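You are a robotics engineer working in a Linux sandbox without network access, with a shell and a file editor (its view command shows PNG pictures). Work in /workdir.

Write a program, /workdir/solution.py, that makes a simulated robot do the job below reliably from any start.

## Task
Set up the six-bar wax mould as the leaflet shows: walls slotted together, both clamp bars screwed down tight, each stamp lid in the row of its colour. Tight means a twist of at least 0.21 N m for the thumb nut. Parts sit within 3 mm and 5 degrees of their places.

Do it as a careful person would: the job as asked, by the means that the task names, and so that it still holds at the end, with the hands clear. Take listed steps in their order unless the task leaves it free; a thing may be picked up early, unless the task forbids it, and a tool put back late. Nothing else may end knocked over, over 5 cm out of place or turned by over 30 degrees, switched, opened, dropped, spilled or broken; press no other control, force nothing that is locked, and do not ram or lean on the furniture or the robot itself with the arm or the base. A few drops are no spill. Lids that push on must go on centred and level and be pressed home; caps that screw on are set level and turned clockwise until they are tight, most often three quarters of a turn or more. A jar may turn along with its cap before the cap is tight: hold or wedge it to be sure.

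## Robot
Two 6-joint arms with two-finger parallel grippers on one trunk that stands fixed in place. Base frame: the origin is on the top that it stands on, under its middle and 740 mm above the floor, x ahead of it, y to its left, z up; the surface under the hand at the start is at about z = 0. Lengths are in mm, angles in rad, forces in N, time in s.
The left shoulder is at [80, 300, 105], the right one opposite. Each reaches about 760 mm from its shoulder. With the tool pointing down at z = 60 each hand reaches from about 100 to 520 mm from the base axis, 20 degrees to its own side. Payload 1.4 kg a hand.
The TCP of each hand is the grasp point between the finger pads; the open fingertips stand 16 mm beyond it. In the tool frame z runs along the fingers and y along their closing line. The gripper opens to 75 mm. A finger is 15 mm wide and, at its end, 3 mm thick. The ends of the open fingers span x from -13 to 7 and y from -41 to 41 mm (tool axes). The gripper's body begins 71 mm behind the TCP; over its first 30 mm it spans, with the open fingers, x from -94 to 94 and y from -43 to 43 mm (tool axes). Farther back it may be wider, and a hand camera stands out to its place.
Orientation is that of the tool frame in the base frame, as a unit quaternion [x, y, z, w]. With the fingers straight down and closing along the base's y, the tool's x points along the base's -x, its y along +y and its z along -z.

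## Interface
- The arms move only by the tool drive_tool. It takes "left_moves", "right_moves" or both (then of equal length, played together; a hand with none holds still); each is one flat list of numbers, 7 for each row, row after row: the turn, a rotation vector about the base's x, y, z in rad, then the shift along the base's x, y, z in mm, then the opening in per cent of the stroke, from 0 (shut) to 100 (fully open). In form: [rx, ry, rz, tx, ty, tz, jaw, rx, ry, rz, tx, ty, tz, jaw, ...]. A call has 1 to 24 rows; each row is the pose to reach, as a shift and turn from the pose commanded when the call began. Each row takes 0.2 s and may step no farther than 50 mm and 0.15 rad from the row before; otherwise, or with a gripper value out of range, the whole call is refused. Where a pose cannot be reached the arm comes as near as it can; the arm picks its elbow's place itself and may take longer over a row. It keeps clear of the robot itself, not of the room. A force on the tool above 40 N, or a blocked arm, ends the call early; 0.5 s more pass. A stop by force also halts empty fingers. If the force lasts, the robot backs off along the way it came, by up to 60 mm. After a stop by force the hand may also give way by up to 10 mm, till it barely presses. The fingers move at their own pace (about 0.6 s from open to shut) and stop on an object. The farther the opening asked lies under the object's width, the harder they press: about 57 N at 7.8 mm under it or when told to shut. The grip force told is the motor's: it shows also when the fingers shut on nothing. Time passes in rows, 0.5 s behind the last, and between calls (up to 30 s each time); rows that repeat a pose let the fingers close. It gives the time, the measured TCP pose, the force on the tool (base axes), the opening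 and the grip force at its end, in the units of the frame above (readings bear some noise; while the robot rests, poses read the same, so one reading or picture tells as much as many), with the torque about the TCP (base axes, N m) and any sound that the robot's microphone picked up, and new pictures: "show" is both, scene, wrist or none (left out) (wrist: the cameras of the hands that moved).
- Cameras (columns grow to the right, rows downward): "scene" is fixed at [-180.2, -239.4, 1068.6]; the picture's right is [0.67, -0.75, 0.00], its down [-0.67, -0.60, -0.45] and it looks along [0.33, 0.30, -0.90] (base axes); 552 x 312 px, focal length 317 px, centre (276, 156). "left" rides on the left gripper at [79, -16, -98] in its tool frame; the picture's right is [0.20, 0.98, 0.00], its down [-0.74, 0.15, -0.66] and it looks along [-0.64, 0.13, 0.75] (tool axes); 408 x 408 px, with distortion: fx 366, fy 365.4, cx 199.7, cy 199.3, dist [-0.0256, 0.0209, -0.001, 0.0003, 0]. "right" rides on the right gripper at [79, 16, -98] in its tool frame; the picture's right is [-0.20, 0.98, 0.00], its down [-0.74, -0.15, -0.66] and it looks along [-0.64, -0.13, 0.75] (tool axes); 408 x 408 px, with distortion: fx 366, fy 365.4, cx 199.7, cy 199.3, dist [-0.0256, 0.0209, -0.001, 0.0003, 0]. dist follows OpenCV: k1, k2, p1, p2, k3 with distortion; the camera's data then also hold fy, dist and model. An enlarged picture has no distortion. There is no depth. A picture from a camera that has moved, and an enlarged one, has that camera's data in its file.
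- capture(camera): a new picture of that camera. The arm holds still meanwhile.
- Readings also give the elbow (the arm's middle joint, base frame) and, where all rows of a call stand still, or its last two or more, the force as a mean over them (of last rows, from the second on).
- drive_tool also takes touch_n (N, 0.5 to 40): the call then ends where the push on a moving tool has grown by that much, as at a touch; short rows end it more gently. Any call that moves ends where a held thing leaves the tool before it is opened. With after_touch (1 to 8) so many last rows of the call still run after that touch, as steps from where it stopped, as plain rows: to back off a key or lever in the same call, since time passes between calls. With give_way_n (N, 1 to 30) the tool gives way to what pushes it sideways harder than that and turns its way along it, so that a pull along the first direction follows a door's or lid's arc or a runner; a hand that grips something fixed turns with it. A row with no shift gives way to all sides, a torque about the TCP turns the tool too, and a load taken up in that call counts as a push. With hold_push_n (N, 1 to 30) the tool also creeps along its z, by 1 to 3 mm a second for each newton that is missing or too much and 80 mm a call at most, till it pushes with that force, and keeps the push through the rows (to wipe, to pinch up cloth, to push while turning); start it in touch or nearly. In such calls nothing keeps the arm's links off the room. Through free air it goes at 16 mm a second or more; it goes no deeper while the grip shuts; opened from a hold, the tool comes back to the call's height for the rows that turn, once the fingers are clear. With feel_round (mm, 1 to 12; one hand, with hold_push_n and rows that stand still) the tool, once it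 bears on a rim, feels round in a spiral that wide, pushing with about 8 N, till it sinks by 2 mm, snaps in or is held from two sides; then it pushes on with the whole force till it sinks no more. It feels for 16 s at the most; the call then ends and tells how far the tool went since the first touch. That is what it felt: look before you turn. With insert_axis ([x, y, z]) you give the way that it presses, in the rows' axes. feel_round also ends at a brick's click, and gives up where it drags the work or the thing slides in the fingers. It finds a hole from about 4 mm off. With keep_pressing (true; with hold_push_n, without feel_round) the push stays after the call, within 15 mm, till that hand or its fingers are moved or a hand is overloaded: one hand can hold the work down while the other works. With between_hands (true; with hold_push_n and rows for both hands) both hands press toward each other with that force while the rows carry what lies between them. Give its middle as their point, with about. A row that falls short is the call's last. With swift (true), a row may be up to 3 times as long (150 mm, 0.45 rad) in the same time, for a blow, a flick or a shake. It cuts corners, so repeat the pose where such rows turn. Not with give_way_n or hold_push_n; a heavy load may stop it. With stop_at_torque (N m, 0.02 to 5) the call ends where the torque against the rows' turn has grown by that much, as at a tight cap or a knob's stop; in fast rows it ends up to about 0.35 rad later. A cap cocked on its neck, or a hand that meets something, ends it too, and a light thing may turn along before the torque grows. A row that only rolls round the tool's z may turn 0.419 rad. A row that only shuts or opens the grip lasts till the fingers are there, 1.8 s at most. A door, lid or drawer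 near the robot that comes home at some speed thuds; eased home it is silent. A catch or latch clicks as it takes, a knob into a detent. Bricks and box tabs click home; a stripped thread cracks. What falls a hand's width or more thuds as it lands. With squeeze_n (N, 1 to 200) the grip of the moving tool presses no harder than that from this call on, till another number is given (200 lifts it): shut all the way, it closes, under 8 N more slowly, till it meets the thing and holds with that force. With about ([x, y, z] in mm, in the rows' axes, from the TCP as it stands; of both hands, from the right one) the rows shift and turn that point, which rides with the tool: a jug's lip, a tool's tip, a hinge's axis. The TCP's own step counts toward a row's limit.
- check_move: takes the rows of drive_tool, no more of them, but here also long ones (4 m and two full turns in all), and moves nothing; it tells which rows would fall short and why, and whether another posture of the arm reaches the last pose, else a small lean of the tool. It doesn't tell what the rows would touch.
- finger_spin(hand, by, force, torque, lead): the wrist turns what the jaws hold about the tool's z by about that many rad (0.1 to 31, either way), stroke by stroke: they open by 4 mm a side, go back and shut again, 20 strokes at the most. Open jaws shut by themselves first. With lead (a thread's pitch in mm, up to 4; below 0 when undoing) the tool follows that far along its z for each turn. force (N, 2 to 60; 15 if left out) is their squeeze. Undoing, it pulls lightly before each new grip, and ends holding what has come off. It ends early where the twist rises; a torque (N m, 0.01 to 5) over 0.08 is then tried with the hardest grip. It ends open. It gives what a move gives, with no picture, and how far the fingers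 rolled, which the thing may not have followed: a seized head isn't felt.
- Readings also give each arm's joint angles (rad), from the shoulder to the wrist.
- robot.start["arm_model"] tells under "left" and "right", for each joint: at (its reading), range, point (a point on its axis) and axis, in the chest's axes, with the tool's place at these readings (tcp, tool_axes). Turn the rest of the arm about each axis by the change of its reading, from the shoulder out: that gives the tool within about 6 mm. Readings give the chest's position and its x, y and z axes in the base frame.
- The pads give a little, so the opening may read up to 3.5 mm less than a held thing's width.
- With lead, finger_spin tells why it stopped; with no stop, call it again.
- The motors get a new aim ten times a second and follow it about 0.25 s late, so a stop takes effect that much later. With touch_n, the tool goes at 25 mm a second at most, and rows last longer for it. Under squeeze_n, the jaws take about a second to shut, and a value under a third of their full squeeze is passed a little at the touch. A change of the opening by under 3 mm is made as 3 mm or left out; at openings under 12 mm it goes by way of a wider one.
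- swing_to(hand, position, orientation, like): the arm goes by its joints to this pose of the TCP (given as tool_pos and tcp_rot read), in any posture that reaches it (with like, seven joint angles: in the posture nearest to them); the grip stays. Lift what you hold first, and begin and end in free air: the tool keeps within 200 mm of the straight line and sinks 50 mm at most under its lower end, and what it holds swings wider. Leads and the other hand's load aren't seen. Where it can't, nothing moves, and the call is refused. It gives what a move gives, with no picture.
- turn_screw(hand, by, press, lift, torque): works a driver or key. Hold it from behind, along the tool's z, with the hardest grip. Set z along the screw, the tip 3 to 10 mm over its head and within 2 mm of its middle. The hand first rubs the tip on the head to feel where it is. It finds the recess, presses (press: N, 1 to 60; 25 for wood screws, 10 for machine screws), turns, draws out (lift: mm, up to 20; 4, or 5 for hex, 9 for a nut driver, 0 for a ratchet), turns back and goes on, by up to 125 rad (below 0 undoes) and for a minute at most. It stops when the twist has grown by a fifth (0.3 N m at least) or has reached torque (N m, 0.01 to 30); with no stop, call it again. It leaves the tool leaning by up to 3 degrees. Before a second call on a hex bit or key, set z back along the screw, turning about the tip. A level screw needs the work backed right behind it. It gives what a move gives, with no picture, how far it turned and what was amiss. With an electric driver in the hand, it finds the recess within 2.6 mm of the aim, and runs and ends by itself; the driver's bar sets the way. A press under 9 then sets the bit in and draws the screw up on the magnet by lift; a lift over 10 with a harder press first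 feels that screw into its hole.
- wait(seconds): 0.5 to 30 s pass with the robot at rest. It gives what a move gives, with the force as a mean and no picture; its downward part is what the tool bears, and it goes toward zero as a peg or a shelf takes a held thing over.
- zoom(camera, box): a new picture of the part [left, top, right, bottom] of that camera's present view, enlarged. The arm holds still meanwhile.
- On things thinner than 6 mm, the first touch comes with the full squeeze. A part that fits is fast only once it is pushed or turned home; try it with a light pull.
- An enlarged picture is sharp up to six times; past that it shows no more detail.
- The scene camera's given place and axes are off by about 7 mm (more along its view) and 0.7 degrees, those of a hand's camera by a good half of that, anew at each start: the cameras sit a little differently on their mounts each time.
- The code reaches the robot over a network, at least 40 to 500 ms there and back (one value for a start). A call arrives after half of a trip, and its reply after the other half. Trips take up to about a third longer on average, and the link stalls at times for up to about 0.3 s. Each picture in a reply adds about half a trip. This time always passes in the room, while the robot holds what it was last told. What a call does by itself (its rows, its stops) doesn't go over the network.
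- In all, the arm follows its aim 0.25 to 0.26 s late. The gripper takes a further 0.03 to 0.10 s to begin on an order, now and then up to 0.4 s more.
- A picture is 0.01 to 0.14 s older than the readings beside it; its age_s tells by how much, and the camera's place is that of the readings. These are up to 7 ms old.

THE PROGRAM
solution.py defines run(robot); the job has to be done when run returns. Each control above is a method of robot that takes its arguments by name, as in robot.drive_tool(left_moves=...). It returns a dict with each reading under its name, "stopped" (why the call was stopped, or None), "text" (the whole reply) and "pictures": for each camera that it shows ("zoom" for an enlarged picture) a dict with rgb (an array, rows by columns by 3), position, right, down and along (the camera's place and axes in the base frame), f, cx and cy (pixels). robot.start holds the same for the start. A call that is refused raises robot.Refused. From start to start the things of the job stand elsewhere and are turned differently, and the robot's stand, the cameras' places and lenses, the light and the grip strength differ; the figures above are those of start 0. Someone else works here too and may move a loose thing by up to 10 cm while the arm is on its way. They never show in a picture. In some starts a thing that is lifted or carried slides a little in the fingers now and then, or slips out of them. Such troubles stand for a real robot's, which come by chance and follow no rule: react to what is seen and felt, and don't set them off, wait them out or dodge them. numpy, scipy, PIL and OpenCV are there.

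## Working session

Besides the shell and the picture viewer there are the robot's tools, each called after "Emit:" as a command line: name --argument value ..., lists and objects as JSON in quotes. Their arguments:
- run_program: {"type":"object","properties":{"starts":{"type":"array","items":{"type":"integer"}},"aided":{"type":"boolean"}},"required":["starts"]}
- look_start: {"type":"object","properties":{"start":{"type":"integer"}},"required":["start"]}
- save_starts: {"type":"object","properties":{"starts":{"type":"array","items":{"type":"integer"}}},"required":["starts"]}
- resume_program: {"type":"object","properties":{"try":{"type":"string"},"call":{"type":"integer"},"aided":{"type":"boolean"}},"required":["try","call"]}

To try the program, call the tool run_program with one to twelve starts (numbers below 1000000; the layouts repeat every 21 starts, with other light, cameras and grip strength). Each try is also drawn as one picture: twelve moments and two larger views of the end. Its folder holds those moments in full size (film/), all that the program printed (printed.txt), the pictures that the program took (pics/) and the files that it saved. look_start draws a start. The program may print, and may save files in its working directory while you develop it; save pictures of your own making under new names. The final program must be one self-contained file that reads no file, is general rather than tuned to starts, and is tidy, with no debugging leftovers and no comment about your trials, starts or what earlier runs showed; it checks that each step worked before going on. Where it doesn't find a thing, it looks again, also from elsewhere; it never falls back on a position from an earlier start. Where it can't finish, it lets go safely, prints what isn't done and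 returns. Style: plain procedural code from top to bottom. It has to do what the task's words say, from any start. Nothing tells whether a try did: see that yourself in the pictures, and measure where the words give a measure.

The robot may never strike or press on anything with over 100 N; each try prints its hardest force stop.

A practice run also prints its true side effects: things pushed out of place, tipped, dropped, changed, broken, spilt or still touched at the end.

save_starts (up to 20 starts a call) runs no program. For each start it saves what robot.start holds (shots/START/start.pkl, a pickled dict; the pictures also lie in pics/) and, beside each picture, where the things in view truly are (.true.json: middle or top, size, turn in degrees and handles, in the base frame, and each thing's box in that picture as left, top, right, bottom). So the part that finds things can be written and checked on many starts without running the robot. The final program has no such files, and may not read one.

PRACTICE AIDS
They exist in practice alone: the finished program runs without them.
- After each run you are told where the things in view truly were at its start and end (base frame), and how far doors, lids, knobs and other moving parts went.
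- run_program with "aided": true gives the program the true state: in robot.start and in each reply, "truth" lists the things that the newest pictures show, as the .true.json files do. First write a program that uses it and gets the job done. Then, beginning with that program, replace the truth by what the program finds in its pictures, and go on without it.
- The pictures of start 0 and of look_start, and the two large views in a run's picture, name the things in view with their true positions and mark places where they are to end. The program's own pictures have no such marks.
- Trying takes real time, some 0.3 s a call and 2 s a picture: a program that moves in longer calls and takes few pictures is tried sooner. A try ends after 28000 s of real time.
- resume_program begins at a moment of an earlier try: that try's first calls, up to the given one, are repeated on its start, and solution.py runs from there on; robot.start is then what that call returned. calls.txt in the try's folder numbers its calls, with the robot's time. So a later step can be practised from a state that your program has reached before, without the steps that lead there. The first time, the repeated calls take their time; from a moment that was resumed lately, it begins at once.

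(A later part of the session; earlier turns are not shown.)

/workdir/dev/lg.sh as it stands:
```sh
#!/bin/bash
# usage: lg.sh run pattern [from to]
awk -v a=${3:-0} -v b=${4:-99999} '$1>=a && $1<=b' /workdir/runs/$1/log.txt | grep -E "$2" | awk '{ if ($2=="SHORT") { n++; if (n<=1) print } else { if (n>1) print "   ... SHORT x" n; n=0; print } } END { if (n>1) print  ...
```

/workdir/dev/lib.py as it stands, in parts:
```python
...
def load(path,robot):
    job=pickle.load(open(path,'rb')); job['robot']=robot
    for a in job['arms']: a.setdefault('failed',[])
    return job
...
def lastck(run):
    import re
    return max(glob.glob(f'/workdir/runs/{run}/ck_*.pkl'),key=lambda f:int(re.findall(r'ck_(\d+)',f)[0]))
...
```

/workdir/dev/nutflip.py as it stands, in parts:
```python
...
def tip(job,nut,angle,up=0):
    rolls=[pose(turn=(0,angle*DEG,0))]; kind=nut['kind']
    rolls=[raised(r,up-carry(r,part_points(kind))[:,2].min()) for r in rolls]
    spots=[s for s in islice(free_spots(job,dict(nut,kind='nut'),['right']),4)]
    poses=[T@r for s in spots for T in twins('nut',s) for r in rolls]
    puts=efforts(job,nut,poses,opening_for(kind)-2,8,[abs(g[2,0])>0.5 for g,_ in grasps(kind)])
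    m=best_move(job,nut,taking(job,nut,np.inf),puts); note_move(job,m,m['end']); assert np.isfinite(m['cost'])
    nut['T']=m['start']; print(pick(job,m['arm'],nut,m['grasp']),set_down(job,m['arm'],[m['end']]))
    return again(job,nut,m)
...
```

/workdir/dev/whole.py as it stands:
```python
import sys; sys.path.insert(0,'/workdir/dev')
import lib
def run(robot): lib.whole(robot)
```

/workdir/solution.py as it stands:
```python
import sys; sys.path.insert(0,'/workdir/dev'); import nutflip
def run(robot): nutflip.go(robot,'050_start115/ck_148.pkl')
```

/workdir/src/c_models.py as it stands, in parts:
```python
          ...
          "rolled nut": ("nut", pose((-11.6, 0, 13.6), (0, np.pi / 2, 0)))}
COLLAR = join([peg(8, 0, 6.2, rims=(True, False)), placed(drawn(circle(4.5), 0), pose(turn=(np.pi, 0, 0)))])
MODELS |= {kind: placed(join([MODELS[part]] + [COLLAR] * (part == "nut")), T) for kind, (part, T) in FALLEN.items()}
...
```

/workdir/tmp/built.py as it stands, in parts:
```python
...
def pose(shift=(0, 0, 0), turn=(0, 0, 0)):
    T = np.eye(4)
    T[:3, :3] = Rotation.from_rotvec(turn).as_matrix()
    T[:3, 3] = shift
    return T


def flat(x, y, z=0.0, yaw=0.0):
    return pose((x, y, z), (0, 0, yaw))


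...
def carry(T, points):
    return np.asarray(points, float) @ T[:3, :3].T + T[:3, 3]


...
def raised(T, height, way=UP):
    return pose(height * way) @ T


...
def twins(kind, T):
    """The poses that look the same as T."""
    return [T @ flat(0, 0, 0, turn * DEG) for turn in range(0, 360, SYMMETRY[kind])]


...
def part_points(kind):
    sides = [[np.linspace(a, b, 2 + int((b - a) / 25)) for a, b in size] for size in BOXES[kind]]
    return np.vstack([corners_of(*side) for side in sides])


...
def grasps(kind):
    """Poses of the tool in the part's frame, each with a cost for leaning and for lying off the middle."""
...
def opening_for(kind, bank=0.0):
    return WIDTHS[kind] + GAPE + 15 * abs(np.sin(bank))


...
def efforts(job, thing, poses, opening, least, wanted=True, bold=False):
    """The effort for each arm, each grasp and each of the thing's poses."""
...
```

```bash
cd /workdir; sed -i 's/COLLAR = join(\[peg(8, 0/COLLAR = join([peg(9, 0/' src/c_models.py; grep -n "^COLLAR" src/c_models.py | cut -c1-60
```

```text
156:COLLAR = join([peg(9, 0, 6.2, rims=(True, False)), place
```

Emit:
resume_program --try "050_start115" --call 148 --aided true

```text
start 115: the program crashed; ended at 330 s after 67 calls; force stops 0; side effects: none; picture: runs/053_start115/film.png
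truly, at the start (base frame, mm): long mould wall middle [376.0, 412.0, 21.0], turned 0.0 degrees; long mould wall middle [376.0, 448.0, 21.0], turned 0.0 degrees; long mould wall middle [376.0, 484.0, 21.0], turned 0.0 degrees; short mould wall middle [376.0, 520.0, 18.0], turned 0.0 degrees; short mould wall middle [376.0, 556.0, 18.0], turned 0.0 degrees; short mould wall middle [266.0, 676.0, 14.0], turned -170.0 degrees; short mould wall middle [376.0, 628.0, 18.0], turned 0.0 degrees; clamp bar middle [184.0, 205.0, 6.0], turned -102.0 degrees; clamp bar middle [258.0, 216.0, 6.0], turned -91.0 degrees; stamp lid middle [396.0, -46.0, 16.0], turned -94.0 degrees; stamp lid middle [673.0, -166.0, 16.0], turned -63.0 degrees; stamp lid middle [280.0, -50.0, 16.0], turned -58.0 degrees; stamp lid middle [524.0, -147.0, 16.0], turned 76.0 degrees; stamp lid middle [412.0, -304.0, 16.0], turned -150.0 degrees; thumb nut middle [189.0, -38.0, 9.0], turned -159.0 degrees; thumb nut middle [101.0, -74.0, 9.0], turned 101.0 degrees
truly, at the end (base frame, mm): long mould wall middle [376.0, 412.0, 21.0], turned 0.0 degrees; long mould wall middle [376.0, 448.0, 21.0], turned 0.0 degrees; long mould wall middle [376.0, 484.0, 21.0], turned 0.0 degrees; short mould wall middle [376.0, 520.0, 18.0], turned 0.0 degrees; short mould wall middle [376.0, 556.0, 18.0], turned 0.0 degrees; short mould wall middle [266.0, 676.0, 14.0], turned -170.0 degrees; short mould wall middle [376.0, 628.0, 18.0], turned 0.0 degrees; clamp bar middle [184.0, 205.0, 6.0], turned -102.0 degrees; clamp bar middle [258.0, 216.0, 6.0], turned -91.0 degrees; stamp lid middle [396.0, -46.0, 16.0], turned -94.0 degrees; stamp lid middle [313.0, -191.0, 16.0], turned -103.0 degrees; stamp lid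 middle [673.0, -166.0, 16.0], turned -63.0 degrees; stamp lid middle [280.0, -50.0, 16.0], turned -58.0 degrees; stamp lid middle [524.0, -147.0, 16.0], turned 76.0 degrees; stamp lid middle [412.0, -304.0, 16.0], turned -150.0 degrees; thumb nut middle [87.0, 5.0, 13.0], turned 89.0 degrees
True True
185 [('rolled nut', array([90.,  4.,  0.]), -1)] [([87.0, 5.0, 13.0], 89.0, 90)]
Traceback (most recent call last):
  File "solution.py", line 2, in run
    def run(robot): nutflip.go(robot,'050_start115/ck_148.pkl')
                    ~~~~~~~~~~^^^^^^^^^^^^^^^^^^^^^^^^^^^^^^^^^
  File "/workdir/dev/nutflip.py", line 21, in go
    if nut['kind']=='rolled nut': nut=tip(job,nut,65,6)
                                      ~~~^^^^^^^^^^^^^^
  File "/workdir/dev/nutflip.py", line 9, in tip
    m=best_move(job,nut,taking(job,nut,np.inf),puts); note_move(job,m,m['end']); assert np.isfinite(m['cost'])
                                                                                        ~~~~~~~~~~~^^^^^^^^^^^
AssertionError
```

```bash
cd /workdir; sed -i "s/    spots=\[s for s in islice.*/    spots=[flat(240,-290)]/" dev/nutflip.py
```

```text
(no output)
```

Emit:
resume_program --try "050_start115" --call 148 --aided true

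```text
start 115: the program crashed; ended at 317 s after 41 calls; force stops 0; side effects: none; picture: runs/054_start115/film.png
truly, at the start (base frame, mm): long mould wall middle [376.0, 412.0, 21.0], turned 0.0 degrees; long mould wall middle [376.0, 448.0, 21.0], turned 0.0 degrees; long mould wall middle [376.0, 484.0, 21.0], turned 0.0 degrees; short mould wall middle [376.0, 520.0, 18.0], turned 0.0 degrees; short mould wall middle [376.0, 556.0, 18.0], turned 0.0 degrees; short mould wall middle [266.0, 676.0, 14.0], turned -170.0 degrees; short mould wall middle [376.0, 628.0, 18.0], turned 0.0 degrees; clamp bar middle [184.0, 205.0, 6.0], turned -102.0 degrees; clamp bar middle [258.0, 216.0, 6.0], turned -91.0 degrees; stamp lid middle [396.0, -46.0, 16.0], turned -94.0 degrees; stamp lid middle [673.0, -166.0, 16.0], turned -63.0 degrees; stamp lid middle [280.0, -50.0, 16.0], turned -58.0 degrees; stamp lid middle [524.0, -147.0, 16.0], turned 76.0 degrees; stamp lid middle [412.0, -304.0, 16.0], turned -150.0 degrees; thumb nut middle [189.0, -38.0, 9.0], turned -159.0 degrees; thumb nut middle [101.0, -74.0, 9.0], turned 101.0 degrees
truly, at the end (base frame, mm): long mould wall middle [376.0, 412.0, 21.0], turned 0.0 degrees; long mould wall middle [376.0, 448.0, 21.0], turned 0.0 degrees; long mould wall middle [376.0, 484.0, 21.0], turned 0.0 degrees; short mould wall middle [376.0, 520.0, 18.0], turned 0.0 degrees; short mould wall middle [376.0, 556.0, 18.0], turned 0.0 degrees; short mould wall middle [266.0, 676.0, 14.0], turned -170.0 degrees; short mould wall middle [376.0, 628.0, 18.0], turned 0.0 degrees; clamp bar middle [184.0, 205.0, 6.0], turned -102.0 degrees; clamp bar middle [258.0, 216.0, 6.0], turned -91.0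 degrees; stamp lid middle [396.0, -46.0, 16.0], turned -94.0 degrees; stamp lid middle [313.0, -191.0, 16.0], turned -103.0 degrees; stamp lid middle [673.0, -166.0, 16.0], turned -63.0 degrees; stamp lid middle [280.0, -50.0, 16.0], turned -58.0 degrees; stamp lid middle [524.0, -147.0, 16.0], turned 76.0 degrees; stamp lid middle [412.0, -304.0, 16.0], turned -150.0 degrees; thumb nut middle [244.0, -297.0, 13.0], turned -17.0 degrees
True True
182 [('rolled nut', array([ 241., -296.,    0.]), -106)] [([244.0, -297.0, 13.0], -17.0, 90)]
Traceback (most recent call last):
  File "solution.py", line 2, in run
    def run(robot): nutflip.go(robot,'050_start115/ck_148.pkl')
                    ~~~~~~~~~~^^^^^^^^^^^^^^^^^^^^^^^^^^^^^^^^^
  File "/workdir/dev/nutflip.py", line 21, in go
    if nut['kind']=='rolled nut': nut=tip(job,nut,65,6)
                                      ~~~^^^^^^^^^^^^^^
  File "/workdir/dev/nutflip.py", line 9, in tip
    m=best_move(job,nut,taking(job,nut,np.inf),puts); note_move(job,m,m['end']); assert np.isfinite(m['cost'])
                                                                                        ~~~~~~~~~~~^^^^^^^^^^^
AssertionError
```

```bash
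cd /workdir; ls runs/054_start115/ck*; cat > tmp/t93.py <<'E'
import sys; sys.path.insert(0,'/workdir/dev')
from lib import *
job=pickle.load(open(lastck('054_start115'),'rb'))
nut=job['things'][-1]; kind=nut['kind']; print(kind,nut['T'][:3,3])
t=efforts(job,nut,twins(kind,nut['T']),opening_for(kind)-2,3,bold=True)
G=grasps(kind)
for h in (0,1): print(h,[(round(np.arcsin(-G[i][0][2,0])/DEG),i//18) for i in np.flatnonzero(np.isfinite(t['least'][h]))])
for ang,up in ((65,6),(-80,0),(65,10)):
    r=pose(turn=(0,ang*DEG,0)); r=raised(r,up-carry(r,part_points(kind))[:,2].min())
    poses=[T@r for T in twins('nut',flat(240,-290))]
    p=efforts(job,nut,poses,opening_for(kind)-2,8)
    for h in (1,): print(ang,h,[(round(np.arcsin(-G[i][0][2,0])/DEG),i//18) for i in np.flatnonzero(np.isfinite(p['least'][h]))])
E
python3 tmp/t93.py
```

```text
runs/054_start115/ck_148.pkl
runs/054_start115/ck_189.pkl
rolled nut [ 240.66 -295.8     0.  ]
0 [(45, np.int64(0))]
1 [(-40, np.int64(0)), (-35, np.int64(0)), (-30, np.int64(0)), (-25, np.int64(0)), (-20, np.int64(0)), (-15, np.int64(0)), (-10, np.int64(0)), (-5, np.int64(0)), (0, np.int64(0)), (5, np.int64(0)), (10, np.int64(0)), (15, np.int64(0)), (20, np.int64(0)), (-30, np.int64(1)), (-25, np.int64(1)), (-20, np.int64(1)), (-15, np.int64(1)), (-10, np.int64(1)), (-5, np.int64(1)), (0, np.int64(1)), (5, np.int64(1)), (10, np.int64(1)), (15, np.int64(1)), (20, np.int64(1)), (25, np.int64(1)), (30, np.int64(1)), (35, np.int64(1)), (40, np.int64(1)), (45, np.int64(1))]
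65 1 [(20, np.int64(0)), (25, np.int64(0)), (30, np.int64(0)), (35, np.int64(0)), (40, np.int64(0)), (45, np.int64(0)), (-40, np.int64(1)), (-35, np.int64(1)), (-30, np.int64(1)), (-25, np.int64(1)), (-20, np.int64(1)), (-15, np.int64(1))]
-80 1 [(-40, np.int64(0)), (-35, np.int64(0)), (-30, np.int64(0)), (40, np.int64(1)), (45, np.int64(1))]
65 1 [(20, np.int64(0)), (25, np.int64(0)), (30, np.int64(0)), (35, np.int64(0)), (40, np.int64(0)), (45, np.int64(0)), (-40, np.int64(1)), (-35, np.int64(1)), (-30, np.int64(1)), (-25, np.int64(1)), (-20, np.int64(1)), (-15, np.int64(1))]
```

```bash
cd /workdir; sed -i "s/,8,\[abs(g\[2,0\])>0.5 for g,_ in grasps(kind)\])/,8)/" dev/nutflip.py; grep -n "puts=" dev/nutflip.py
```

```text
8:    puts=efforts(job,nut,poses,opening_for(kind)-2,8)
```

Emit:
resume_program --try "050_start115" --call 148 --aided true

```text
start 115: the program ran to its end; ended at 544 s after 174 calls; force stops 0; side effects: none; picture: runs/055_start115/film.png
truly, at the start (base frame, mm): long mould wall middle [376.0, 412.0, 21.0], turned 0.0 degrees; long mould wall middle [376.0, 448.0, 21.0], turned 0.0 degrees; long mould wall middle [376.0, 484.0, 21.0], turned 0.0 degrees; short mould wall middle [376.0, 520.0, 18.0], turned 0.0 degrees; short mould wall middle [376.0, 556.0, 18.0], turned 0.0 degrees; short mould wall middle [266.0, 676.0, 14.0], turned -170.0 degrees; short mould wall middle [376.0, 628.0, 18.0], turned 0.0 degrees; clamp bar middle [184.0, 205.0, 6.0], turned -102.0 degrees; clamp bar middle [258.0, 216.0, 6.0], turned -91.0 degrees; stamp lid middle [396.0, -46.0, 16.0], turned -94.0 degrees; stamp lid middle [673.0, -166.0, 16.0], turned -63.0 degrees; stamp lid middle [280.0, -50.0, 16.0], turned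 -58.0 degrees; stamp lid middle [524.0, -147.0, 16.0], turned 76.0 degrees; stamp lid middle [412.0, -304.0, 16.0], turned -150.0 degrees; thumb nut middle [189.0, -38.0, 9.0], turned -159.0 degrees; thumb nut middle [101.0, -74.0, 9.0], turned 101.0 degrees
truly, at the end (base frame, mm): long mould wall middle [376.0, 412.0, 21.0], turned 0.0 degrees; long mould wall middle [376.0, 448.0, 21.0], turned 0.0 degrees; long mould wall middle [376.0, 484.0, 21.0], turned 0.0 degrees; short mould wall middle [376.0, 520.0, 18.0], turned 0.0 degrees; short mould wall middle [376.0, 556.0, 18.0], turned 0.0 degrees; short mould wall middle [266.0, 676.0, 14.0], turned -170.0 degrees; short mould wall middle [376.0, 628.0, 18.0], turned 0.0 degrees; clamp bar middle [184.0, 205.0, 6.0], turned -102.0 degrees; clamp bar middle [258.0, 216.0, 6.0], turned -91.0 degrees; stamp lid middle [396.0, -46.0, 16.0], turned -94.0 degrees; stamp lid middle [313.0, -191.0, 16.0], turned -103.0 degrees; stamp lid middle [673.0, -166.0, 16.0], turned -63.0 degrees; stamp lid middle [280.0, -50.0, 16.0], turned -58.0 degrees; stamp lid middle [524.0, -147.0, 16.0], turned 76.0 degrees; stamp lid middle [412.0, -304.0, 16.0], turned -150.0 degrees; thumb nut middle [128.0, 601.0, 9.0], turned 68.0 degrees
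True True
181 [('rolled nut', array([ 241., -299.,    0.]), -105)] [([244.0, -299.0, 13.0], -16.0, 90)]
True True
218 [('upturned nut', array([ 233., -276.,    0.]), -8)] [([234.0, -277.0, 9.0], -127.0, 180)]
move upturned nut None
266 [('rolled nut', array([151.,  -1.,   0.]), 123)] [([147.0, -5.0, 13.0], -150.0, 90)]
move rolled nut None
317 [('nut', array([126., 602.,   0.]), 0)] [([128.0, 601.0, 9.0], 68.0, 0)]
```

```bash
cd /workdir; W=150 dev/lg.sh 055_start115 "MOVE|found|gripped|way up|NOPATH|SHORT" | sed 's/np.float64//g'; cp dev/whole.py solution.py; python3 dev/build.py tmp/built.py
```

```text
148   MOVE nut [189. -39.] -> [ 240. -290.]  cost 2.9 right spot -7 tilt 40 bank 0 head 117 t -0
163   gripped 26.7
181   way up [('nut', (0.49)), ('upturned nut', (0.59)), ('rolled nut', (0.84))]
181   found rolled nut [ 240.63 -299.21    0.  ] -105.1
187   MOVE rolled nut [ 241. -299.] -> [ 240. -290.]  cost 1.2 right spot -2 tilt -20 bank 0 head 75 t 38
200   gripped 25.1
218   way up [('nut', (0.72)), ('upturned nut', (0.84))]
218   found upturned nut [ 233.47 -275.94    0.  ] -7.9
231   MOVE upturned nut [ 233. -276.] -> [140.   0.]  cost 3.9 right spot 4 tilt -35 bank 0 head 112 t 78
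249   gripped 25.1
266   way up [('nut', (0.52)), ('upturned nut', (0.55)), ('rolled nut', (0.74))]
266   found rolled nut [151.41  -0.64   0.  ] 123.2
287   MOVE rolled nut [151.  -1.] -> [140. 600.]  cost 4.6 left spot 7 tilt 40 bank 0 head 303 t 115
299   gripped 25.1
317   way up [('nut', (0.86)), ('upturned nut', (0.68))]
317   found nut [125.8  601.68   0.  ] -0.4
unused: [] twice: []
2000 lines; longest 138
```

View /workdir/runs/055_start115/peek218.png

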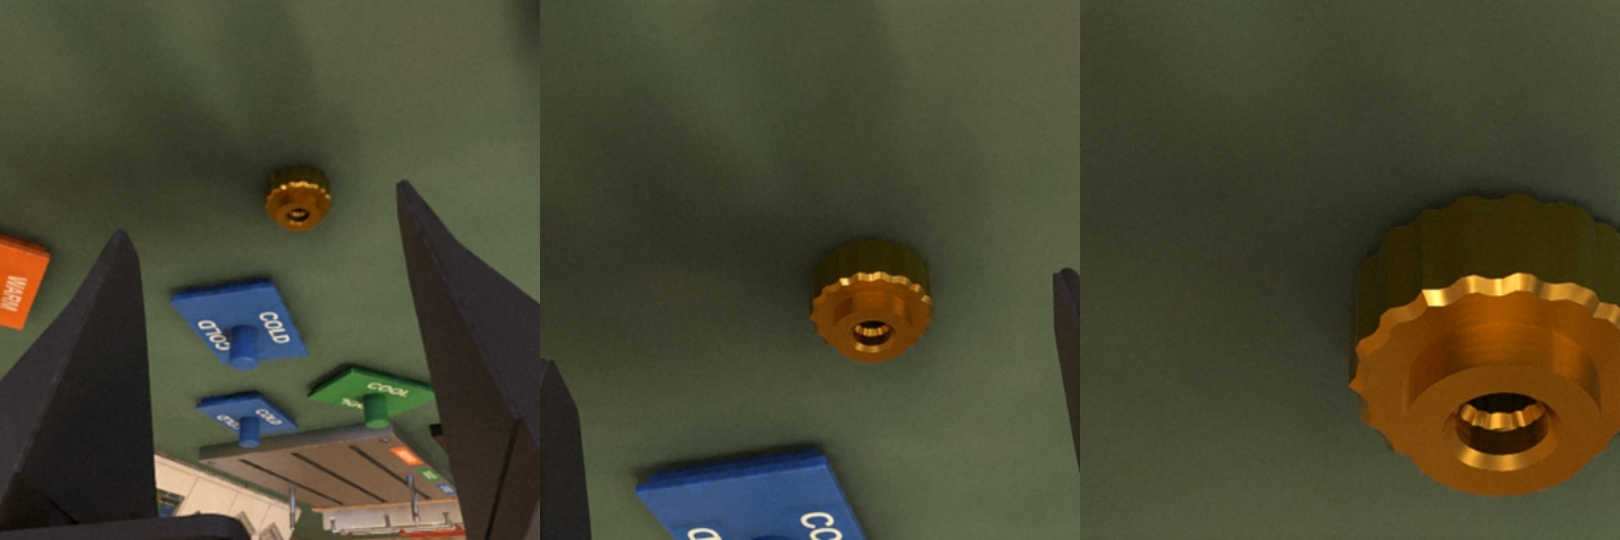

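Emit:
run_program --starts '[117,118,119,120,121,122,123,124,125,132,127,128]' --aided true

```text
start 117: the program ran to its end; ended at 2103 s after 1183 calls; force stops 0; side effects: none; picture: runs/056_start117/film.png
truly, at the start (base frame, mm): long mould wall middle [376.0, 212.0, 21.0], turned 0.0 degrees; long mould wall middle [376.0, 248.0, 21.0], turned 0.0 degrees; long mould wall middle [376.0, 284.0, 21.0], turned 0.0 degrees; short mould wall middle [376.0, 320.0, 18.0], turned 0.0 degrees; short mould wall middle [376.0, 356.0, 18.0], turned 0.0 degrees; short mould wall middle [330.0, 518.0, 14.0], turned -29.0 degrees; short mould wall middle [376.0, 428.0, 18.0], turned 0.0 degrees; clamp bar middle [169.0, 25.0, 6.0], turned -90.0 degrees; clamp bar middle [231.0, 8.0, 6.0], turned -100.0 degrees; stamp lid middle [483.0, -283.0, 16.0], turned -101.0 degrees; stamp lid middle [314.0, -395.0, 16.0], turned 179.0 degrees; stamp lid middle [165.0, -404.0, 16.0], turned -16.0 degrees; stamp lid middle [281.0, -271.0, 16.0], turned -81.0 degrees; stamp lid middle [386.0, -284.0, 16.0], turned -85.0 degrees; stamp lid middle [582.0, -448.0, 16.0], turned 118.0 degrees; thumb nut middle [338.0, -506.0, 9.0], turned 119.0 degrees
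truly, at the end (base frame, mm): long mould wall middle [464.0, 0.0, 27.0], turned -90.0 degrees; long mould wall middle [338.0, 0.0, 27.0], turned -90.0 degrees; long mould wall middle [401.0, 0.0, 27.0], turned -90.0 degrees; short mould wall middle [401.0, -45.0, 30.0], turned 0.0 degrees; short mould wall middle [401.0, 46.0, 30.0], turned 0.0 degrees; short mould wall middle [401.0, 135.0, 30.0], turned 0.0 degrees; short mould wall middle [402.0, -135.0, 30.0], turned 0.0 degrees; clamp bar middle [479.0, 1.0, 44.0], turned -90.0 degrees; clamp bar middle [323.0, 0.0, 44.0], turned -90.0 degrees; stamp lid middle [369.0, 90.0, 54.0], turned 90.0 degrees; stamp lid middle [433.0, 91.0, 54.0], turned -90.0 degrees; stamp lid middle [369.0, 0.0, 54.0], turned -90.0 degrees; stamp lid middle [432.0, 0.0, 54.0], turned -90.0 degrees; stamp lid middle [432.0, -90.0, 54.0], turned -90.0 degrees; stamp lid middle [370.0, -90.0, 54.0], turned 90.0 degrees; thumb nut middle [479.0, 0.0, 59.0], turned -166.0 degrees
205 STOPPED drive_tool stopped in row 6 (left hand): the held thing left the tool; the commanded pose is now the measured one
207 long wall outcome None []
1007 lid outcome False []
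1139 lid outcome None []
The mould is set up.

start 118: the program ran to its end; ended at 2460 s after 1936 calls; force stops 0; side effects: none; picture: runs/056_start118/film.png
truly, at the start (base frame, mm): long mould wall middle [326.0, 362.0, 21.0], turned 0.0 degrees; long mould wall middle [326.0, 398.0, 21.0], turned 0.0 degrees; long mould wall middle [326.0, 434.0, 21.0], turned 0.0 degrees; short mould wall middle [326.0, 470.0, 18.0], turned 0.0 degrees; short mould wall middle [326.0, 506.0, 18.0], turned 0.0 degrees; short mould wall middle [326.0, 542.0, 18.0], turned 0.0 degrees; short mould wall middle [170.0, 633.0, 14.0], turned -143.0 degrees; clamp bar middle [148.0, 162.0, 6.0], turned -86.0 degrees; clamp bar middle [205.0, 172.0, 6.0], turned -90.0 degrees; stamp lid middle [458.0, -129.0, 16.0], turned 146.0 degrees; stamp lid middle [37.0, -125.0, 16.0], turned 135.0 degrees; stamp lid middle [333.0, -358.0, 16.0], turned -166.0 degrees; stamp lid middle [336.0, -100.0, 16.0], turned 179.0 degrees; stamp lid middle [199.0, -122.0, 16.0], turned -151.0 degrees; stamp lid middle [467.0, -300.0, 16.0], turned 15.0 degrees; thumb nut middle [32.0, 155.0, 9.0], turned 104.0 degrees
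truly, at the end (base frame, mm): long mould wall middle [414.0, 150.0, 27.0], turned -90.0 degrees; long mould wall middle [351.0, 150.0, 27.0], turned -90.0 degrees; long mould wall middle [288.0, 150.0, 27.0], turned -90.0 degrees; short mould wall middle [351.0, 105.0, 30.0], turned 0.0 degrees; short mould wall middle [351.0, 195.0, 30.0], turned 0.0 degrees; short mould wall middle [351.0, 285.0, 30.0], turned 0.0 degrees; clamp bar middle [274.0, 149.0, 44.0], turned 90.0 degrees; clamp bar middle [429.0, 150.0, 44.0], turned 90.0 degrees; stamp lid middle [320.0, 241.0, 54.0], turned 90.0 degrees; stamp lid middle [382.0, 240.0, 54.0], turned 90.0 degrees; stamp lid middle [319.0, 150.0, 54.0], turned -90.0 degrees; stamp lid middle [382.0, 150.0, 54.0], turned -90.0 degrees; stamp lid middle [382.0, 61.0, 54.0], turned 90.0 degrees; stamp lid middle [319.0, 60.0, 54.0], turned 90.0 degrees; thumb nut middle [273.0, 150.0, 59.0], turned -66.0 degrees; thumb nut middle [429.0, 150.0, 59.0], turned -56.0 degrees
719 nut outcome False []
729 nut outcome None []
1205 nut outcome False []
The mould is set up.

start 119: the program ran to its end; ended at 2543 s after 1500 calls; force stops 0; side effects: none; picture: runs/056_start119/film.png
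truly, at the start (base frame, mm): long mould wall middle [376.0, 212.0, 21.0], turned 0.0 degrees; long mould wall middle [376.0, 248.0, 21.0], turned 0.0 degrees; long mould wall middle [376.0, 284.0, 21.0], turned 0.0 degrees; short mould wall middle [376.0, 320.0, 18.0], turned 0.0 degrees; short mould wall middle [376.0, 356.0, 18.0], turned 0.0 degrees; short mould wall middle [376.0, 392.0, 18.0], turned 0.0 degrees; short mould wall middle [291.0, 487.0, 14.0], turned 173.0 degrees; clamp bar middle [178.0, 141.0, 6.0], turned 95.0 degrees; clamp bar middle [261.0, -6.0, 6.0], turned -90.0 degrees; stamp lid middle [476.0, -250.0, 16.0], turned -95.0 degrees; stamp lid middle [156.0, -64.0, 16.0], turned 161.0 degrees; stamp lid middle [380.0, -244.0, 16.0], turned -88.0 degrees; stamp lid middle [389.0, -409.0, 16.0], turned -35.0 degrees; stamp lid middle [277.0, -247.0, 16.0], turned -94.0 degrees; stamp lid middle [545.0, -364.0, 16.0], turned -90.0 degrees; thumb nut middle [76.0, 40.0, 9.0], turned -178.0 degrees
truly, at the end (base frame, mm): long mould wall middle [464.0, 0.0, 27.0], turned -90.0 degrees; long mould wall middle [338.0, 0.0, 27.0], turned -90.0 degrees; long mould wall middle [401.0, 0.0, 27.0], turned -90.0 degrees; short mould wall middle [401.0, -44.0, 30.0], turned 0.0 degrees; short mould wall middle [401.0, 46.0, 30.0], turned 0.0 degrees; short mould wall middle [401.0, 136.0, 30.0], turned 0.0 degrees; short mould wall middle [401.0, -135.0, 30.0], turned 180.0 degrees; clamp bar middle [323.0, 0.0, 44.0], turned 90.0 degrees; clamp bar middle [479.0, 1.0, 44.0], turned -90.0 degrees; stamp lid middle [369.0, 90.0, 54.0], turned 90.0 degrees; stamp lid middle [432.0, 91.0, 54.0], turned -91.0 degrees; stamp lid middle [432.0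, 0.0, 54.0], turned 90.0 degrees; stamp lid middle [369.0, 1.0, 54.0], turned -90.0 degrees; stamp lid middle [432.0, -89.0, 54.0], turned 90.0 degrees; stamp lid middle [369.0, -90.0, 54.0], turned 90.0 degrees; thumb nut middle [479.0, 0.0, 59.0], turned -31.0 degrees
384 long wall outcome False []
1026 nut outcome False []
The mould is set up.

start 120: the program ran to its end; ended at 1936 s after 1103 calls; force stops 0; side effects: none; picture: runs/056_start120/film.png
truly, at the start (base frame, mm): long mould wall middle [376.0, 412.0, 21.0], turned 0.0 degrees; long mould wall middle [376.0, 448.0, 21.0], turned 0.0 degrees; long mould wall middle [376.0, 484.0, 21.0], turned 0.0 degrees; short mould wall middle [376.0, 520.0, 18.0], turned 0.0 degrees; short mould wall middle [376.0, 556.0, 18.0], turned 0.0 degrees; short mould wall middle [305.0, 681.0, 14.0], turned 10.0 degrees; short mould wall middle [376.0, 628.0, 18.0], turned 0.0 degrees; clamp bar middle [189.0, 199.0, 6.0], turned -93.0 degrees; clamp bar middle [250.0, 231.0, 6.0], turned -86.0 degrees; stamp lid middle [495.0, -83.0, 16.0], turned -72.0 degrees; stamp lid middle [125.0, -156.0, 16.0], turned -67.0 degrees; stamp lid middle [322.0, -208.0, 16.0], turned -16.0 degrees; stamp lid middle [297.0, -49.0, 16.0], turned -85.0 degrees; stamp lid middle [391.0, -76.0, 16.0], turned -96.0 degrees; stamp lid middle [534.0, -216.0, 16.0], turned -47.0 degrees; thumb nut middle [228.0, 15.0, 9.0], turned -102.0 degrees
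truly, at the end (base frame, mm): long mould wall middle [464.0, 200.0, 27.0], turned 90.0 degrees; long mould wall middle [401.0, 200.0, 27.0], turned -90.0 degrees; long mould wall middle [338.0, 200.0, 27.0], turned -90.0 degrees; short mould wall middle [401.0, 65.0, 30.0], turned 0.0 degrees; short mould wall middle [401.0, 155.0, 30.0], turned 0.0 degrees; short mould wall middle [401.0, 245.0, 30.0], turned 0.0 degrees; short mould wall middle [401.0, 335.0, 30.0], turned 0.0 degrees; clamp bar middle [323.0, 200.0, 44.0], turned -90.0 degrees; clamp bar middle [479.0, 201.0, 44.0], turned 90.0 degrees; stamp lid middle [369.0, 290.0, 54.0], turned -89.0 degrees; stamp lid middle [432.0, 290.0, 54.0], turned 90.0 degrees; stamp lid middle [369.0, 200.0, 54.0], turned 90.0 degrees; stamp lid middle [432.0, 201.0, 54.0], turned 90.0 degrees; stamp lid middle [433.0, 111.0, 54.0], turned -90.0 degrees; stamp lid middle [370.0, 110.0, 54.0], turned -90.0 degrees; thumb nut middle [479.0, 200.0, 59.0], turned -17.0 degrees
The mould is set up.

start 121: the program ran to its end; ended at 1988 s after 1243 calls; force stops 0; side effects: none; picture: runs/056_start121/film.png
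truly, at the start (base frame, mm): long mould wall middle [376.0, 212.0, 21.0], turned 0.0 degrees; long mould wall middle [376.0, 248.0, 21.0], turned 0.0 degrees; long mould wall middle [376.0, 284.0, 21.0], turned 0.0 degrees; short mould wall middle [376.0, 320.0, 18.0], turned 0.0 degrees; short mould wall middle [376.0, 356.0, 18.0], turned 0.0 degrees; short mould wall middle [376.0, 392.0, 18.0], turned 0.0 degrees; short mould wall middle [303.0, 477.0, 14.0], turned 0.0 degrees; clamp bar middle [204.0, 20.0, 6.0], turned -105.0 degrees; clamp bar middle [130.0, -180.0, 6.0], turned 177.0 degrees; stamp lid middle [640.0, -332.0, 16.0], turned 50.0 degrees; stamp lid middle [181.0, -368.0, 16.0], turned -168.0 degrees; stamp lid middle [399.0, -349.0, 16.0], turned -87.0 degrees; stamp lid middle [267.0, -256.0, 16.0], turned -162.0 degrees; stamp lid middle [429.0, -229.0, 16.0], turned 61.0 degrees; stamp lid middle [410.0, -496.0, 16.0], turned 8.0 degrees; leaflet middle [644.0, -41.0, 133.0], turned -96.0 degrees
truly, at the end (base frame, mm): long mould wall middle [464.0, 0.0, 27.0], turned -90.0 degrees; long mould wall middle [338.0, 0.0, 27.0], turned -90.0 degrees; long mould wall middle [401.0, 0.0, 27.0], turned -90.0 degrees; short mould wall middle [401.0, 46.0, 30.0], turned 0.0 degrees; short mould wall middle [401.0, 136.0, 30.0], turned 0.0 degrees; short mould wall middle [402.0, -134.0, 30.0], turned 0.0 degrees; clamp bar middle [479.0, 0.0, 44.0], turned -90.0 degrees; clamp bar middle [323.0, 0.0, 44.0], turned -90.0 degrees; stamp lid middle [432.0, 90.0, 54.0], turned 90.0 degrees; stamp lid middle [369.0, 0.0, 54.0], turned -90.0 degrees; stamp lid middle [433.0, 1.0, 54.0], turned 90.0 degrees; stamp lid middle [433.0, -89.0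, 54.0], turned 91.0 degrees; stamp lid middle [369.0, -89.0, 54.0], turned -90.0 degrees
The mould is set up.

start 122: the program ran to its end; ended at 1962 s after 1178 calls; force stops 0; side effects: none; picture: runs/056_start122/film.png
truly, at the start (base frame, mm): long mould wall middle [276.0, 212.0, 21.0], turned 0.0 degrees; long mould wall middle [276.0, 248.0, 21.0], turned 0.0 degrees; long mould wall middle [276.0, 284.0, 21.0], turned 0.0 degrees; short mould wall middle [276.0, 320.0, 18.0], turned 0.0 degrees; short mould wall middle [276.0, 356.0, 18.0], turned 0.0 degrees; short mould wall middle [276.0, 392.0, 18.0], turned 0.0 degrees; short mould wall middle [212.0, 485.0, 14.0], turned 21.0 degrees; clamp bar middle [87.0, -3.0, 6.0], turned -83.0 degrees; clamp bar middle [156.0, 19.0, 6.0], turned -87.0 degrees; stamp lid middle [398.0, -229.0, 16.0], turned -91.0 degrees; stamp lid middle [200.0, -515.0, 16.0], turned -153.0 degrees; stamp lid middle [366.0, -356.0, 16.0], turned -167.0 degrees; stamp lid middle [219.0, -411.0, 16.0], turned -161.0 degrees; stamp lid middle [320.0, -229.0, 16.0], turned -86.0 degrees; stamp lid middle [540.0, -401.0, 16.0], turned 68.0 degrees; thumb nut middle [-2.0, -168.0, 9.0], turned 110.0 degrees
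truly, at the end (base frame, mm): long mould wall middle [301.0, 0.0, 27.0], turned -90.0 degrees; long mould wall middle [238.0, 0.0, 27.0], turned -90.0 degrees; long mould wall middle [364.0, 0.0, 27.0], turned -90.0 degrees; short mould wall middle [302.0, -44.0, 30.0], turned 0.0 degrees; short mould wall middle [302.0, 46.0, 30.0], turned 0.0 degrees; short mould wall middle [301.0, 136.0, 30.0], turned 0.0 degrees; short mould wall middle [301.0, -134.0, 30.0], turned -180.0 degrees; clamp bar middle [223.0, 1.0, 44.0], turned -90.0 degrees; clamp bar middle [379.0, 1.0, 44.0], turned -90.0 degrees; stamp lid middle [269.0, 90.0, 54.0], turned -90.0 degrees; stamp lid middle [333.0, 90.0, 54.0], turned -90.0 degrees; stamp lid middle [333.0, 1.0, 54.0], turned 90.0 degrees; stamp lid middle [270.0, 0.0, 54.0], turned -90.0 degrees; stamp lid middle [332.0, -90.0, 54.0], turned -90.0 degrees; stamp lid middle [269.0, -90.0, 54.0], turned -90.0 degrees; thumb nut middle [223.0, 0.0, 59.0], turned 76.0 degrees
982 lid outcome False []
986 lid outcome None []
The mould is set up.

start 123: the program ran to its end; ended at 2860 s after 1620 calls; force stops 0; side effects: none; picture: runs/056_start123/film.png
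truly, at the start (base frame, mm): long mould wall middle [376.0, 512.0, 21.0], turned 0.0 degrees; long mould wall middle [376.0, 548.0, 21.0], turned 0.0 degrees; long mould wall middle [376.0, 584.0, 21.0], turned 0.0 degrees; short mould wall middle [376.0, 620.0, 18.0], turned 0.0 degrees; short mould wall middle [464.0, 842.0, 14.0], turned 131.0 degrees; short mould wall middle [376.0, 692.0, 18.0], turned 0.0 degrees; short mould wall middle [376.0, 728.0, 18.0], turned 0.0 degrees; clamp bar middle [126.0, 467.0, 6.0], turned -175.0 degrees; clamp bar middle [254.0, 237.0, 6.0], turned 95.0 degrees; stamp lid middle [511.0, -16.0, 16.0], turned 6.0 degrees; stamp lid middle [231.0, -161.0, 16.0], turned -156.0 degrees; stamp lid middle [353.0, -154.0, 16.0], turned -73.0 degrees; stamp lid middle [230.0, -13.0, 16.0], turned -38.0 degrees; stamp lid middle [134.0, 126.0, 16.0], turned -109.0 degrees; stamp lid middle [644.0, -59.0, 16.0], turned 139.0 degrees; thumb nut middle [339.0, 25.0, 9.0], turned 130.0 degrees
truly, at the end (base frame, mm): long mould wall middle [464.0, 300.0, 27.0], turned -90.0 degrees; long mould wall middle [401.0, 300.0, 27.0], turned -90.0 degrees; long mould wall middle [338.0, 300.0, 27.0], turned 90.0 degrees; short mould wall middle [401.0, 165.0, 30.0], turned 0.0 degrees; short mould wall middle [401.0, 435.0, 30.0], turned 180.0 degrees; short mould wall middle [401.0, 345.0, 30.0], turned 0.0 degrees; clamp bar middle [323.0, 301.0, 44.0], turned -90.0 degrees; clamp bar middle [479.0, 300.0, 44.0], turned -90.0 degrees; stamp lid middle [369.0, 390.0, 54.0], turned 90.0 degrees; stamp lid middle [432.0, 390.0, 54.0], turned -90.0 degrees; stamp lid middle [369.0, 300.0, 54.0], turned -90.0 degrees; stamp lid middle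 [432.0, 300.0, 54.0], turned -90.0 degrees; stamp lid middle [433.0, 211.0, 54.0], turned 90.0 degrees; stamp lid middle [370.0, 211.0, 54.0], turned -90.0 degrees; thumb nut middle [479.0, 300.0, 58.0], turned 109.0 degrees; thumb nut middle [323.0, 300.0, 58.0], turned 5.0 degrees
257 STOPPED drive_tool stopped in row 7 (left hand): the held thing left the tool; the commanded pose is now the measured one
259 long wall outcome None []
708 nut outcome False []
733 nut outcome False []
1062 nut outcome False []
1102 nut outcome False []
1162 nut outcome False []
1227 nut outcome False []
The mould is set up.

start 124: the program ran to its end; ended at 2352 s after 1311 calls; force stops 0; side effects: none; picture: runs/056_start124/film.png
truly, at the start (base frame, mm): long mould wall middle [376.0, 412.0, 21.0], turned 0.0 degrees; long mould wall middle [376.0, 448.0, 21.0], turned 0.0 degrees; long mould wall middle [376.0, 484.0, 21.0], turned 0.0 degrees; short mould wall middle [376.0, 520.0, 18.0], turned 0.0 degrees; short mould wall middle [376.0, 556.0, 18.0], turned 0.0 degrees; short mould wall middle [376.0, 592.0, 18.0], turned 0.0 degrees; short mould wall middle [325.0, 710.0, 14.0], turned 179.0 degrees; clamp bar middle [176.0, 311.0, 6.0], turned 94.0 degrees; clamp bar middle [265.0, 182.0, 6.0], turned -90.0 degrees; stamp lid middle [528.0, -67.0, 16.0], turned -91.0 degrees; stamp lid middle [217.0, -51.0, 16.0], turned 87.0 degrees; stamp lid middle [395.0, -146.0, 16.0], turned -78.0 degrees; stamp lid middle [400.0, -19.0, 16.0], turned -14.0 degrees; stamp lid middle [78.0, -140.0, 16.0], turned -139.0 degrees; stamp lid middle [559.0, -186.0, 16.0], turned 59.0 degrees; thumb nut middle [290.0, -90.0, 9.0], turned 88.0 degrees
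truly, at the end (base frame, mm): long mould wall middle [464.0, 200.0, 27.0], turned 90.0 degrees; long mould wall middle [401.0, 200.0, 27.0], turned -90.0 degrees; long mould wall middle [338.0, 200.0, 27.0], turned -90.0 degrees; short mould wall middle [402.0, 65.0, 30.0], turned 0.0 degrees; short mould wall middle [401.0, 156.0, 30.0], turned 0.0 degrees; short mould wall middle [401.0, 245.0, 30.0], turned 0.0 degrees; short mould wall middle [402.0, 335.0, 30.0], turned 180.0 degrees; clamp bar middle [323.0, 201.0, 44.0], turned 89.0 degrees; clamp bar middle [479.0, 201.0, 44.0], turned 90.0 degrees; stamp lid middle [370.0, 290.0, 54.0], turned -91.0 degrees; stamp lid middle [433.0, 290.0, 54.0], turned 89.0 degrees; stamp lid middle [370.0, 200.0, 54.0], turned -90.0 degrees; stamp lid middle [432.0, 201.0, 54.0], turned -90.0 degrees; stamp lid middle [433.0, 110.0, 54.0], turned -90.0 degrees; stamp lid middle [370.0, 111.0, 54.0], turned 90.0 degrees; thumb nut middle [479.0, 200.0, 58.0], turned 46.0 degrees
731 nut outcome False []
767 nut outcome None []
The mould is set up.

start 125: the program ran to its end; ended at 2084 s after 1246 calls; force stops 0; side effects: none; picture: runs/056_start125/film.png
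truly, at the start (base frame, mm): long mould wall middle [376.0, 212.0, 21.0], turned 0.0 degrees; long mould wall middle [376.0, 248.0, 21.0], turned 0.0 degrees; long mould wall middle [376.0, 284.0, 21.0], turned 0.0 degrees; short mould wall middle [376.0, 320.0, 18.0], turned 0.0 degrees; short mould wall middle [376.0, 356.0, 18.0], turned 0.0 degrees; short mould wall middle [415.0, 508.0, 14.0], turned -141.0 degrees; short mould wall middle [376.0, 428.0, 18.0], turned 0.0 degrees; clamp bar middle [198.0, 11.0, 6.0], turned -91.0 degrees; clamp bar middle [247.0, 4.0, 6.0], turned -89.0 degrees; stamp lid middle [475.0, -258.0, 16.0], turned -91.0 degrees; stamp lid middle [362.0, -360.0, 16.0], turned -4.0 degrees; stamp lid middle [203.0, -288.0, 16.0], turned 19.0 degrees; stamp lid middle [309.0, -245.0, 16.0], turned -80.0 degrees; stamp lid middle [393.0, -250.0, 16.0], turned -90.0 degrees; stamp lid middle [501.0, -428.0, 16.0], turned -179.0 degrees; thumb nut middle [128.0, -68.0, 9.0], turned -81.0 degrees
truly, at the end (base frame, mm): long mould wall middle [464.0, 0.0, 27.0], turned -90.0 degrees; long mould wall middle [338.0, 0.0, 27.0], turned -90.0 degrees; long mould wall middle [401.0, 0.0, 27.0], turned -90.0 degrees; short mould wall middle [402.0, -45.0, 30.0], turned 0.0 degrees; short mould wall middle [402.0, 45.0, 30.0], turned 0.0 degrees; short mould wall middle [401.0, -135.0, 30.0], turned 180.0 degrees; short mould wall middle [402.0, 135.0, 30.0], turned 0.0 degrees; clamp bar middle [479.0, 1.0, 44.0], turned -90.0 degrees; clamp bar middle [323.0, 1.0, 44.0], turned -90.0 degrees; stamp lid middle [371.0, 90.0, 54.0], turned -90.0 degrees; stamp lid middle [433.0, 90.0, 54.0], turned 90.0 degrees; stamp lid middle [370.0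, 1.0, 54.0], turned 90.0 degrees; stamp lid middle [433.0, 0.0, 54.0], turned -90.0 degrees; stamp lid middle [433.0, -91.0, 54.0], turned -90.0 degrees; stamp lid middle [370.0, -89.0, 54.0], turned -91.0 degrees; thumb nut middle [479.0, 0.0, 59.0], turned -16.0 degrees
840 upturned nut outcome None []
867 STOPPED drive_tool stopped in row 7 (right hand): the held thing left the tool; the commanded pose is now the measured one
869 nut outcome None []
The mould is set up.

start 132: the program ran to its end; ended at 2241 s after 1260 calls; force stops 0; side effects: none; picture: runs/056_start132/film.png
truly, at the start (base frame, mm): long mould wall middle [376.0, 212.0, 21.0], turned 0.0 degrees; long mould wall middle [376.0, 248.0, 21.0], turned 0.0 degrees; long mould wall middle [376.0, 284.0, 21.0], turned 0.0 degrees; short mould wall middle [376.0, 320.0, 18.0], turned 0.0 degrees; short mould wall middle [347.0, 509.0, 14.0], turned -138.0 degrees; short mould wall middle [376.0, 392.0, 18.0], turned 0.0 degrees; short mould wall middle [376.0, 428.0, 18.0], turned 0.0 degrees; clamp bar middle [165.0, 72.0, 6.0], turned -91.0 degrees; clamp bar middle [228.0, 6.0, 6.0], turned -90.0 degrees; stamp lid middle [466.0, -245.0, 16.0], turned -1.0 degrees; stamp lid middle [283.0, -368.0, 16.0], turned 67.0 degrees; stamp lid middle [384.0, -402.0, 16.0], turned -93.0 degrees; stamp lid middle [356.0, -240.0, 16.0], turned 86.0 degrees; stamp lid middle [129.0, -172.0, 16.0], turned -5.0 degrees; stamp lid middle [667.0, -392.0, 16.0], turned 141.0 degrees; thumb nut middle [224.0, -252.0, 9.0], turned 108.0 degrees
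truly, at the end (base frame, mm): long mould wall middle [464.0, 0.0, 27.0], turned -90.0 degrees; long mould wall middle [338.0, 0.0, 27.0], turned -90.0 degrees; long mould wall middle [401.0, 0.0, 27.0], turned -90.0 degrees; short mould wall middle [402.0, -45.0, 30.0], turned 0.0 degrees; short mould wall middle [402.0, 135.0, 30.0], turned 180.0 degrees; short mould wall middle [402.0, 45.0, 30.0], turned 0.0 degrees; short mould wall middle [402.0, -135.0, 30.0], turned 0.0 degrees; clamp bar middle [323.0, 1.0, 44.0], turned -90.0 degrees; clamp bar middle [479.0, 0.0, 44.0], turned -90.0 degrees; stamp lid middle [432.0, 90.0, 54.0], turned 90.0 degrees; stamp lid middle [370.0, 90.0, 54.0], turned -90.0 degrees; stamp lid middle [370.0, 0.0, 54.0], turned -90.0 degrees; stamp lid middle [432.0, 1.0, 54.0], turned 90.0 degrees; stamp lid middle [433.0, -90.0, 54.0], turned 90.0 degrees; stamp lid middle [369.0, -90.0, 54.0], turned -90.0 degrees; thumb nut middle [479.0, 0.0, 58.0], turned 38.0 degrees
The mould is set up.

start 127: the program ran to its end; ended at 2243 s after 1180 calls; force stops 0; side effects: none; picture: runs/056_start127/film.png
truly, at the start (base frame, mm): long mould wall middle [376.0, 212.0, 21.0], turned 0.0 degrees; long mould wall middle [376.0, 248.0, 21.0], turned 0.0 degrees; long mould wall middle [376.0, 284.0, 21.0], turned 0.0 degrees; short mould wall middle [376.0, 320.0, 18.0], turned 0.0 degrees; short mould wall middle [376.0, 356.0, 18.0], turned 0.0 degrees; short mould wall middle [304.0, 490.0, 14.0], turned -155.0 degrees; short mould wall middle [376.0, 428.0, 18.0], turned 0.0 degrees; clamp bar middle [113.0, 40.0, 6.0], turned 97.0 degrees; clamp bar middle [225.0, 31.0, 6.0], turned -88.0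 degrees; stamp lid middle [485.0, -266.0, 16.0], turned -89.0 degrees; stamp lid middle [441.0, -428.0, 16.0], turned 63.0 degrees; stamp lid middle [221.0, -476.0, 16.0], turned 85.0 degrees; stamp lid middle [175.0, -173.0, 16.0], turned -11.0 degrees; stamp lid middle [405.0, -294.0, 16.0], turned -95.0 degrees; stamp lid middle [582.0, -349.0, 16.0], turned 72.0 degrees; thumb nut middle [230.0, -260.0, 9.0], turned -27.0 degrees
truly, at the end (base frame, mm): long mould wall middle [464.0, 0.0, 27.0], turned -90.0 degrees; long mould wall middle [338.0, 0.0, 27.0], turned -90.0 degrees; long mould wall middle [401.0, 0.0, 27.0], turned -90.0 degrees; short mould wall middle [401.0, 45.0, 30.0], turned 0.0 degrees; short mould wall middle [401.0, 135.0, 30.0], turned -1.0 degrees; short mould wall middle [401.0, -45.0, 30.0], turned 180.0 degrees; clamp bar middle [323.0, -1.0, 44.0], turned 90.0 degrees; clamp bar middle [479.0, 1.0, 44.0], turned -90.0 degrees; stamp lid middle [370.0, 91.0, 54.0], turned -91.0 degrees; stamp lid middle [433.0, 90.0, 54.0], turned 90.0 degrees; stamp lid middle [369.0, 0.0, 54.0], turned -90.0 degrees; stamp lid middle [433.0, 0.0, 54.0], turned -90.0 degrees; stamp lid middle [432.0, -90.0, 54.0], turned -90.0 degrees; stamp lid middle [370.0, -90.0, 54.0], turned 90.0 degrees; thumb nut middle [479.0, 0.0, 59.0], turned 63.0 degrees; thumb nut middle [323.0, 0.0, 59.0], turned 85.0 degrees
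The mould is set up.

start 128: the program ran to its end; ended at 1993 s after 1136 calls; force stops 0; side effects: none; picture: runs/056_start128/film.png
truly, at the start (base frame, mm): long mould wall middle [376.0, 412.0, 21.0], turned 0.0 degrees; long mould wall middle [376.0, 448.0, 21.0], turned 0.0 degrees; long mould wall middle [376.0, 484.0, 21.0], turned 0.0 degrees; short mould wall middle [376.0, 520.0, 18.0], turned 0.0 degrees; short mould wall middle [334.0, 374.0, 14.0], turned -178.0 degrees; short mould wall middle [468.0, 714.0, 14.0], turned 32.0 degrees; short mould wall middle [376.0, 628.0, 18.0], turned 0.0 degrees; clamp bar middle [162.0, 313.0, 6.0], turned 98.0 degrees; clamp bar middle [251.0, 155.0, 6.0], turned 101.0 degrees; stamp lid middle [621.0, -146.0, 16.0], turned 83.0 degrees; stamp lid middle [281.0, -281.0, 16.0], turned -79.0 degrees; stamp lid middle [141.0, -92.0, 16.0], turned 75.0 degrees; stamp lid middle [296.0, -135.0, 16.0], turned 2.0 degrees; stamp lid middle [468.0, -89.0, 16.0], turned -26.0 degrees; stamp lid middle [405.0, -217.0, 16.0], turned -66.0 degrees; thumb nut middle [365.0, -62.0, 9.0], turned 174.0 degrees
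truly, at the end (base frame, mm): long mould wall middle [464.0, 200.0, 27.0], turned 90.0 degrees; long mould wall middle [401.0, 200.0, 27.0], turned -90.0 degrees; long mould wall middle [338.0, 200.0, 27.0], turned -90.0 degrees; short mould wall middle [402.0, 65.0, 30.0], turned 0.0 degrees; short mould wall middle [402.0, 335.0, 30.0], turned 180.0 degrees; short mould wall middle [401.0, 245.0, 30.0], turned 0.0 degrees; short mould wall middle [401.0, 155.0, 30.0], turned 0.0 degrees; clamp bar middle [323.0, 200.0, 44.0], turned -90.0 degrees; clamp bar middle [479.0, 200.0, 44.0], turned -90.0 degrees; stamp lid middle [370.0, 290.0, 54.0], turned -90.0 degrees; stamp lid middle [433.0, 290.0, 54.0], turned -90.0 degrees; stamp lid middle [433.0, 200.0, 54.0], turned 90.0 degrees; stamp lid middle [370.0, 200.0, 54.0], turned 90.0 degrees; stamp lid middle [433.0, 110.0, 54.0], turned -90.0 degrees; stamp lid middle [370.0, 110.0, 54.0], turned -90.0 degrees; thumb nut middle [479.0, 200.0, 58.0], turned -167.0 degrees
209 STOPPED drive_tool stopped in row 6 (left hand): the held thing left the tool; the commanded pose is now the measured one
211 long wall outcome None []
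876 lid outcome False []
992 lid outcome None []
1091 STOPPED drive_tool stopped in row 14 (right hand): the held thing left the tool; the commanded pose is now the measured one
1093 lid outcome None [([153.0, 8.0, 16.0], -149.0, 0)]
The mould is set up.
```

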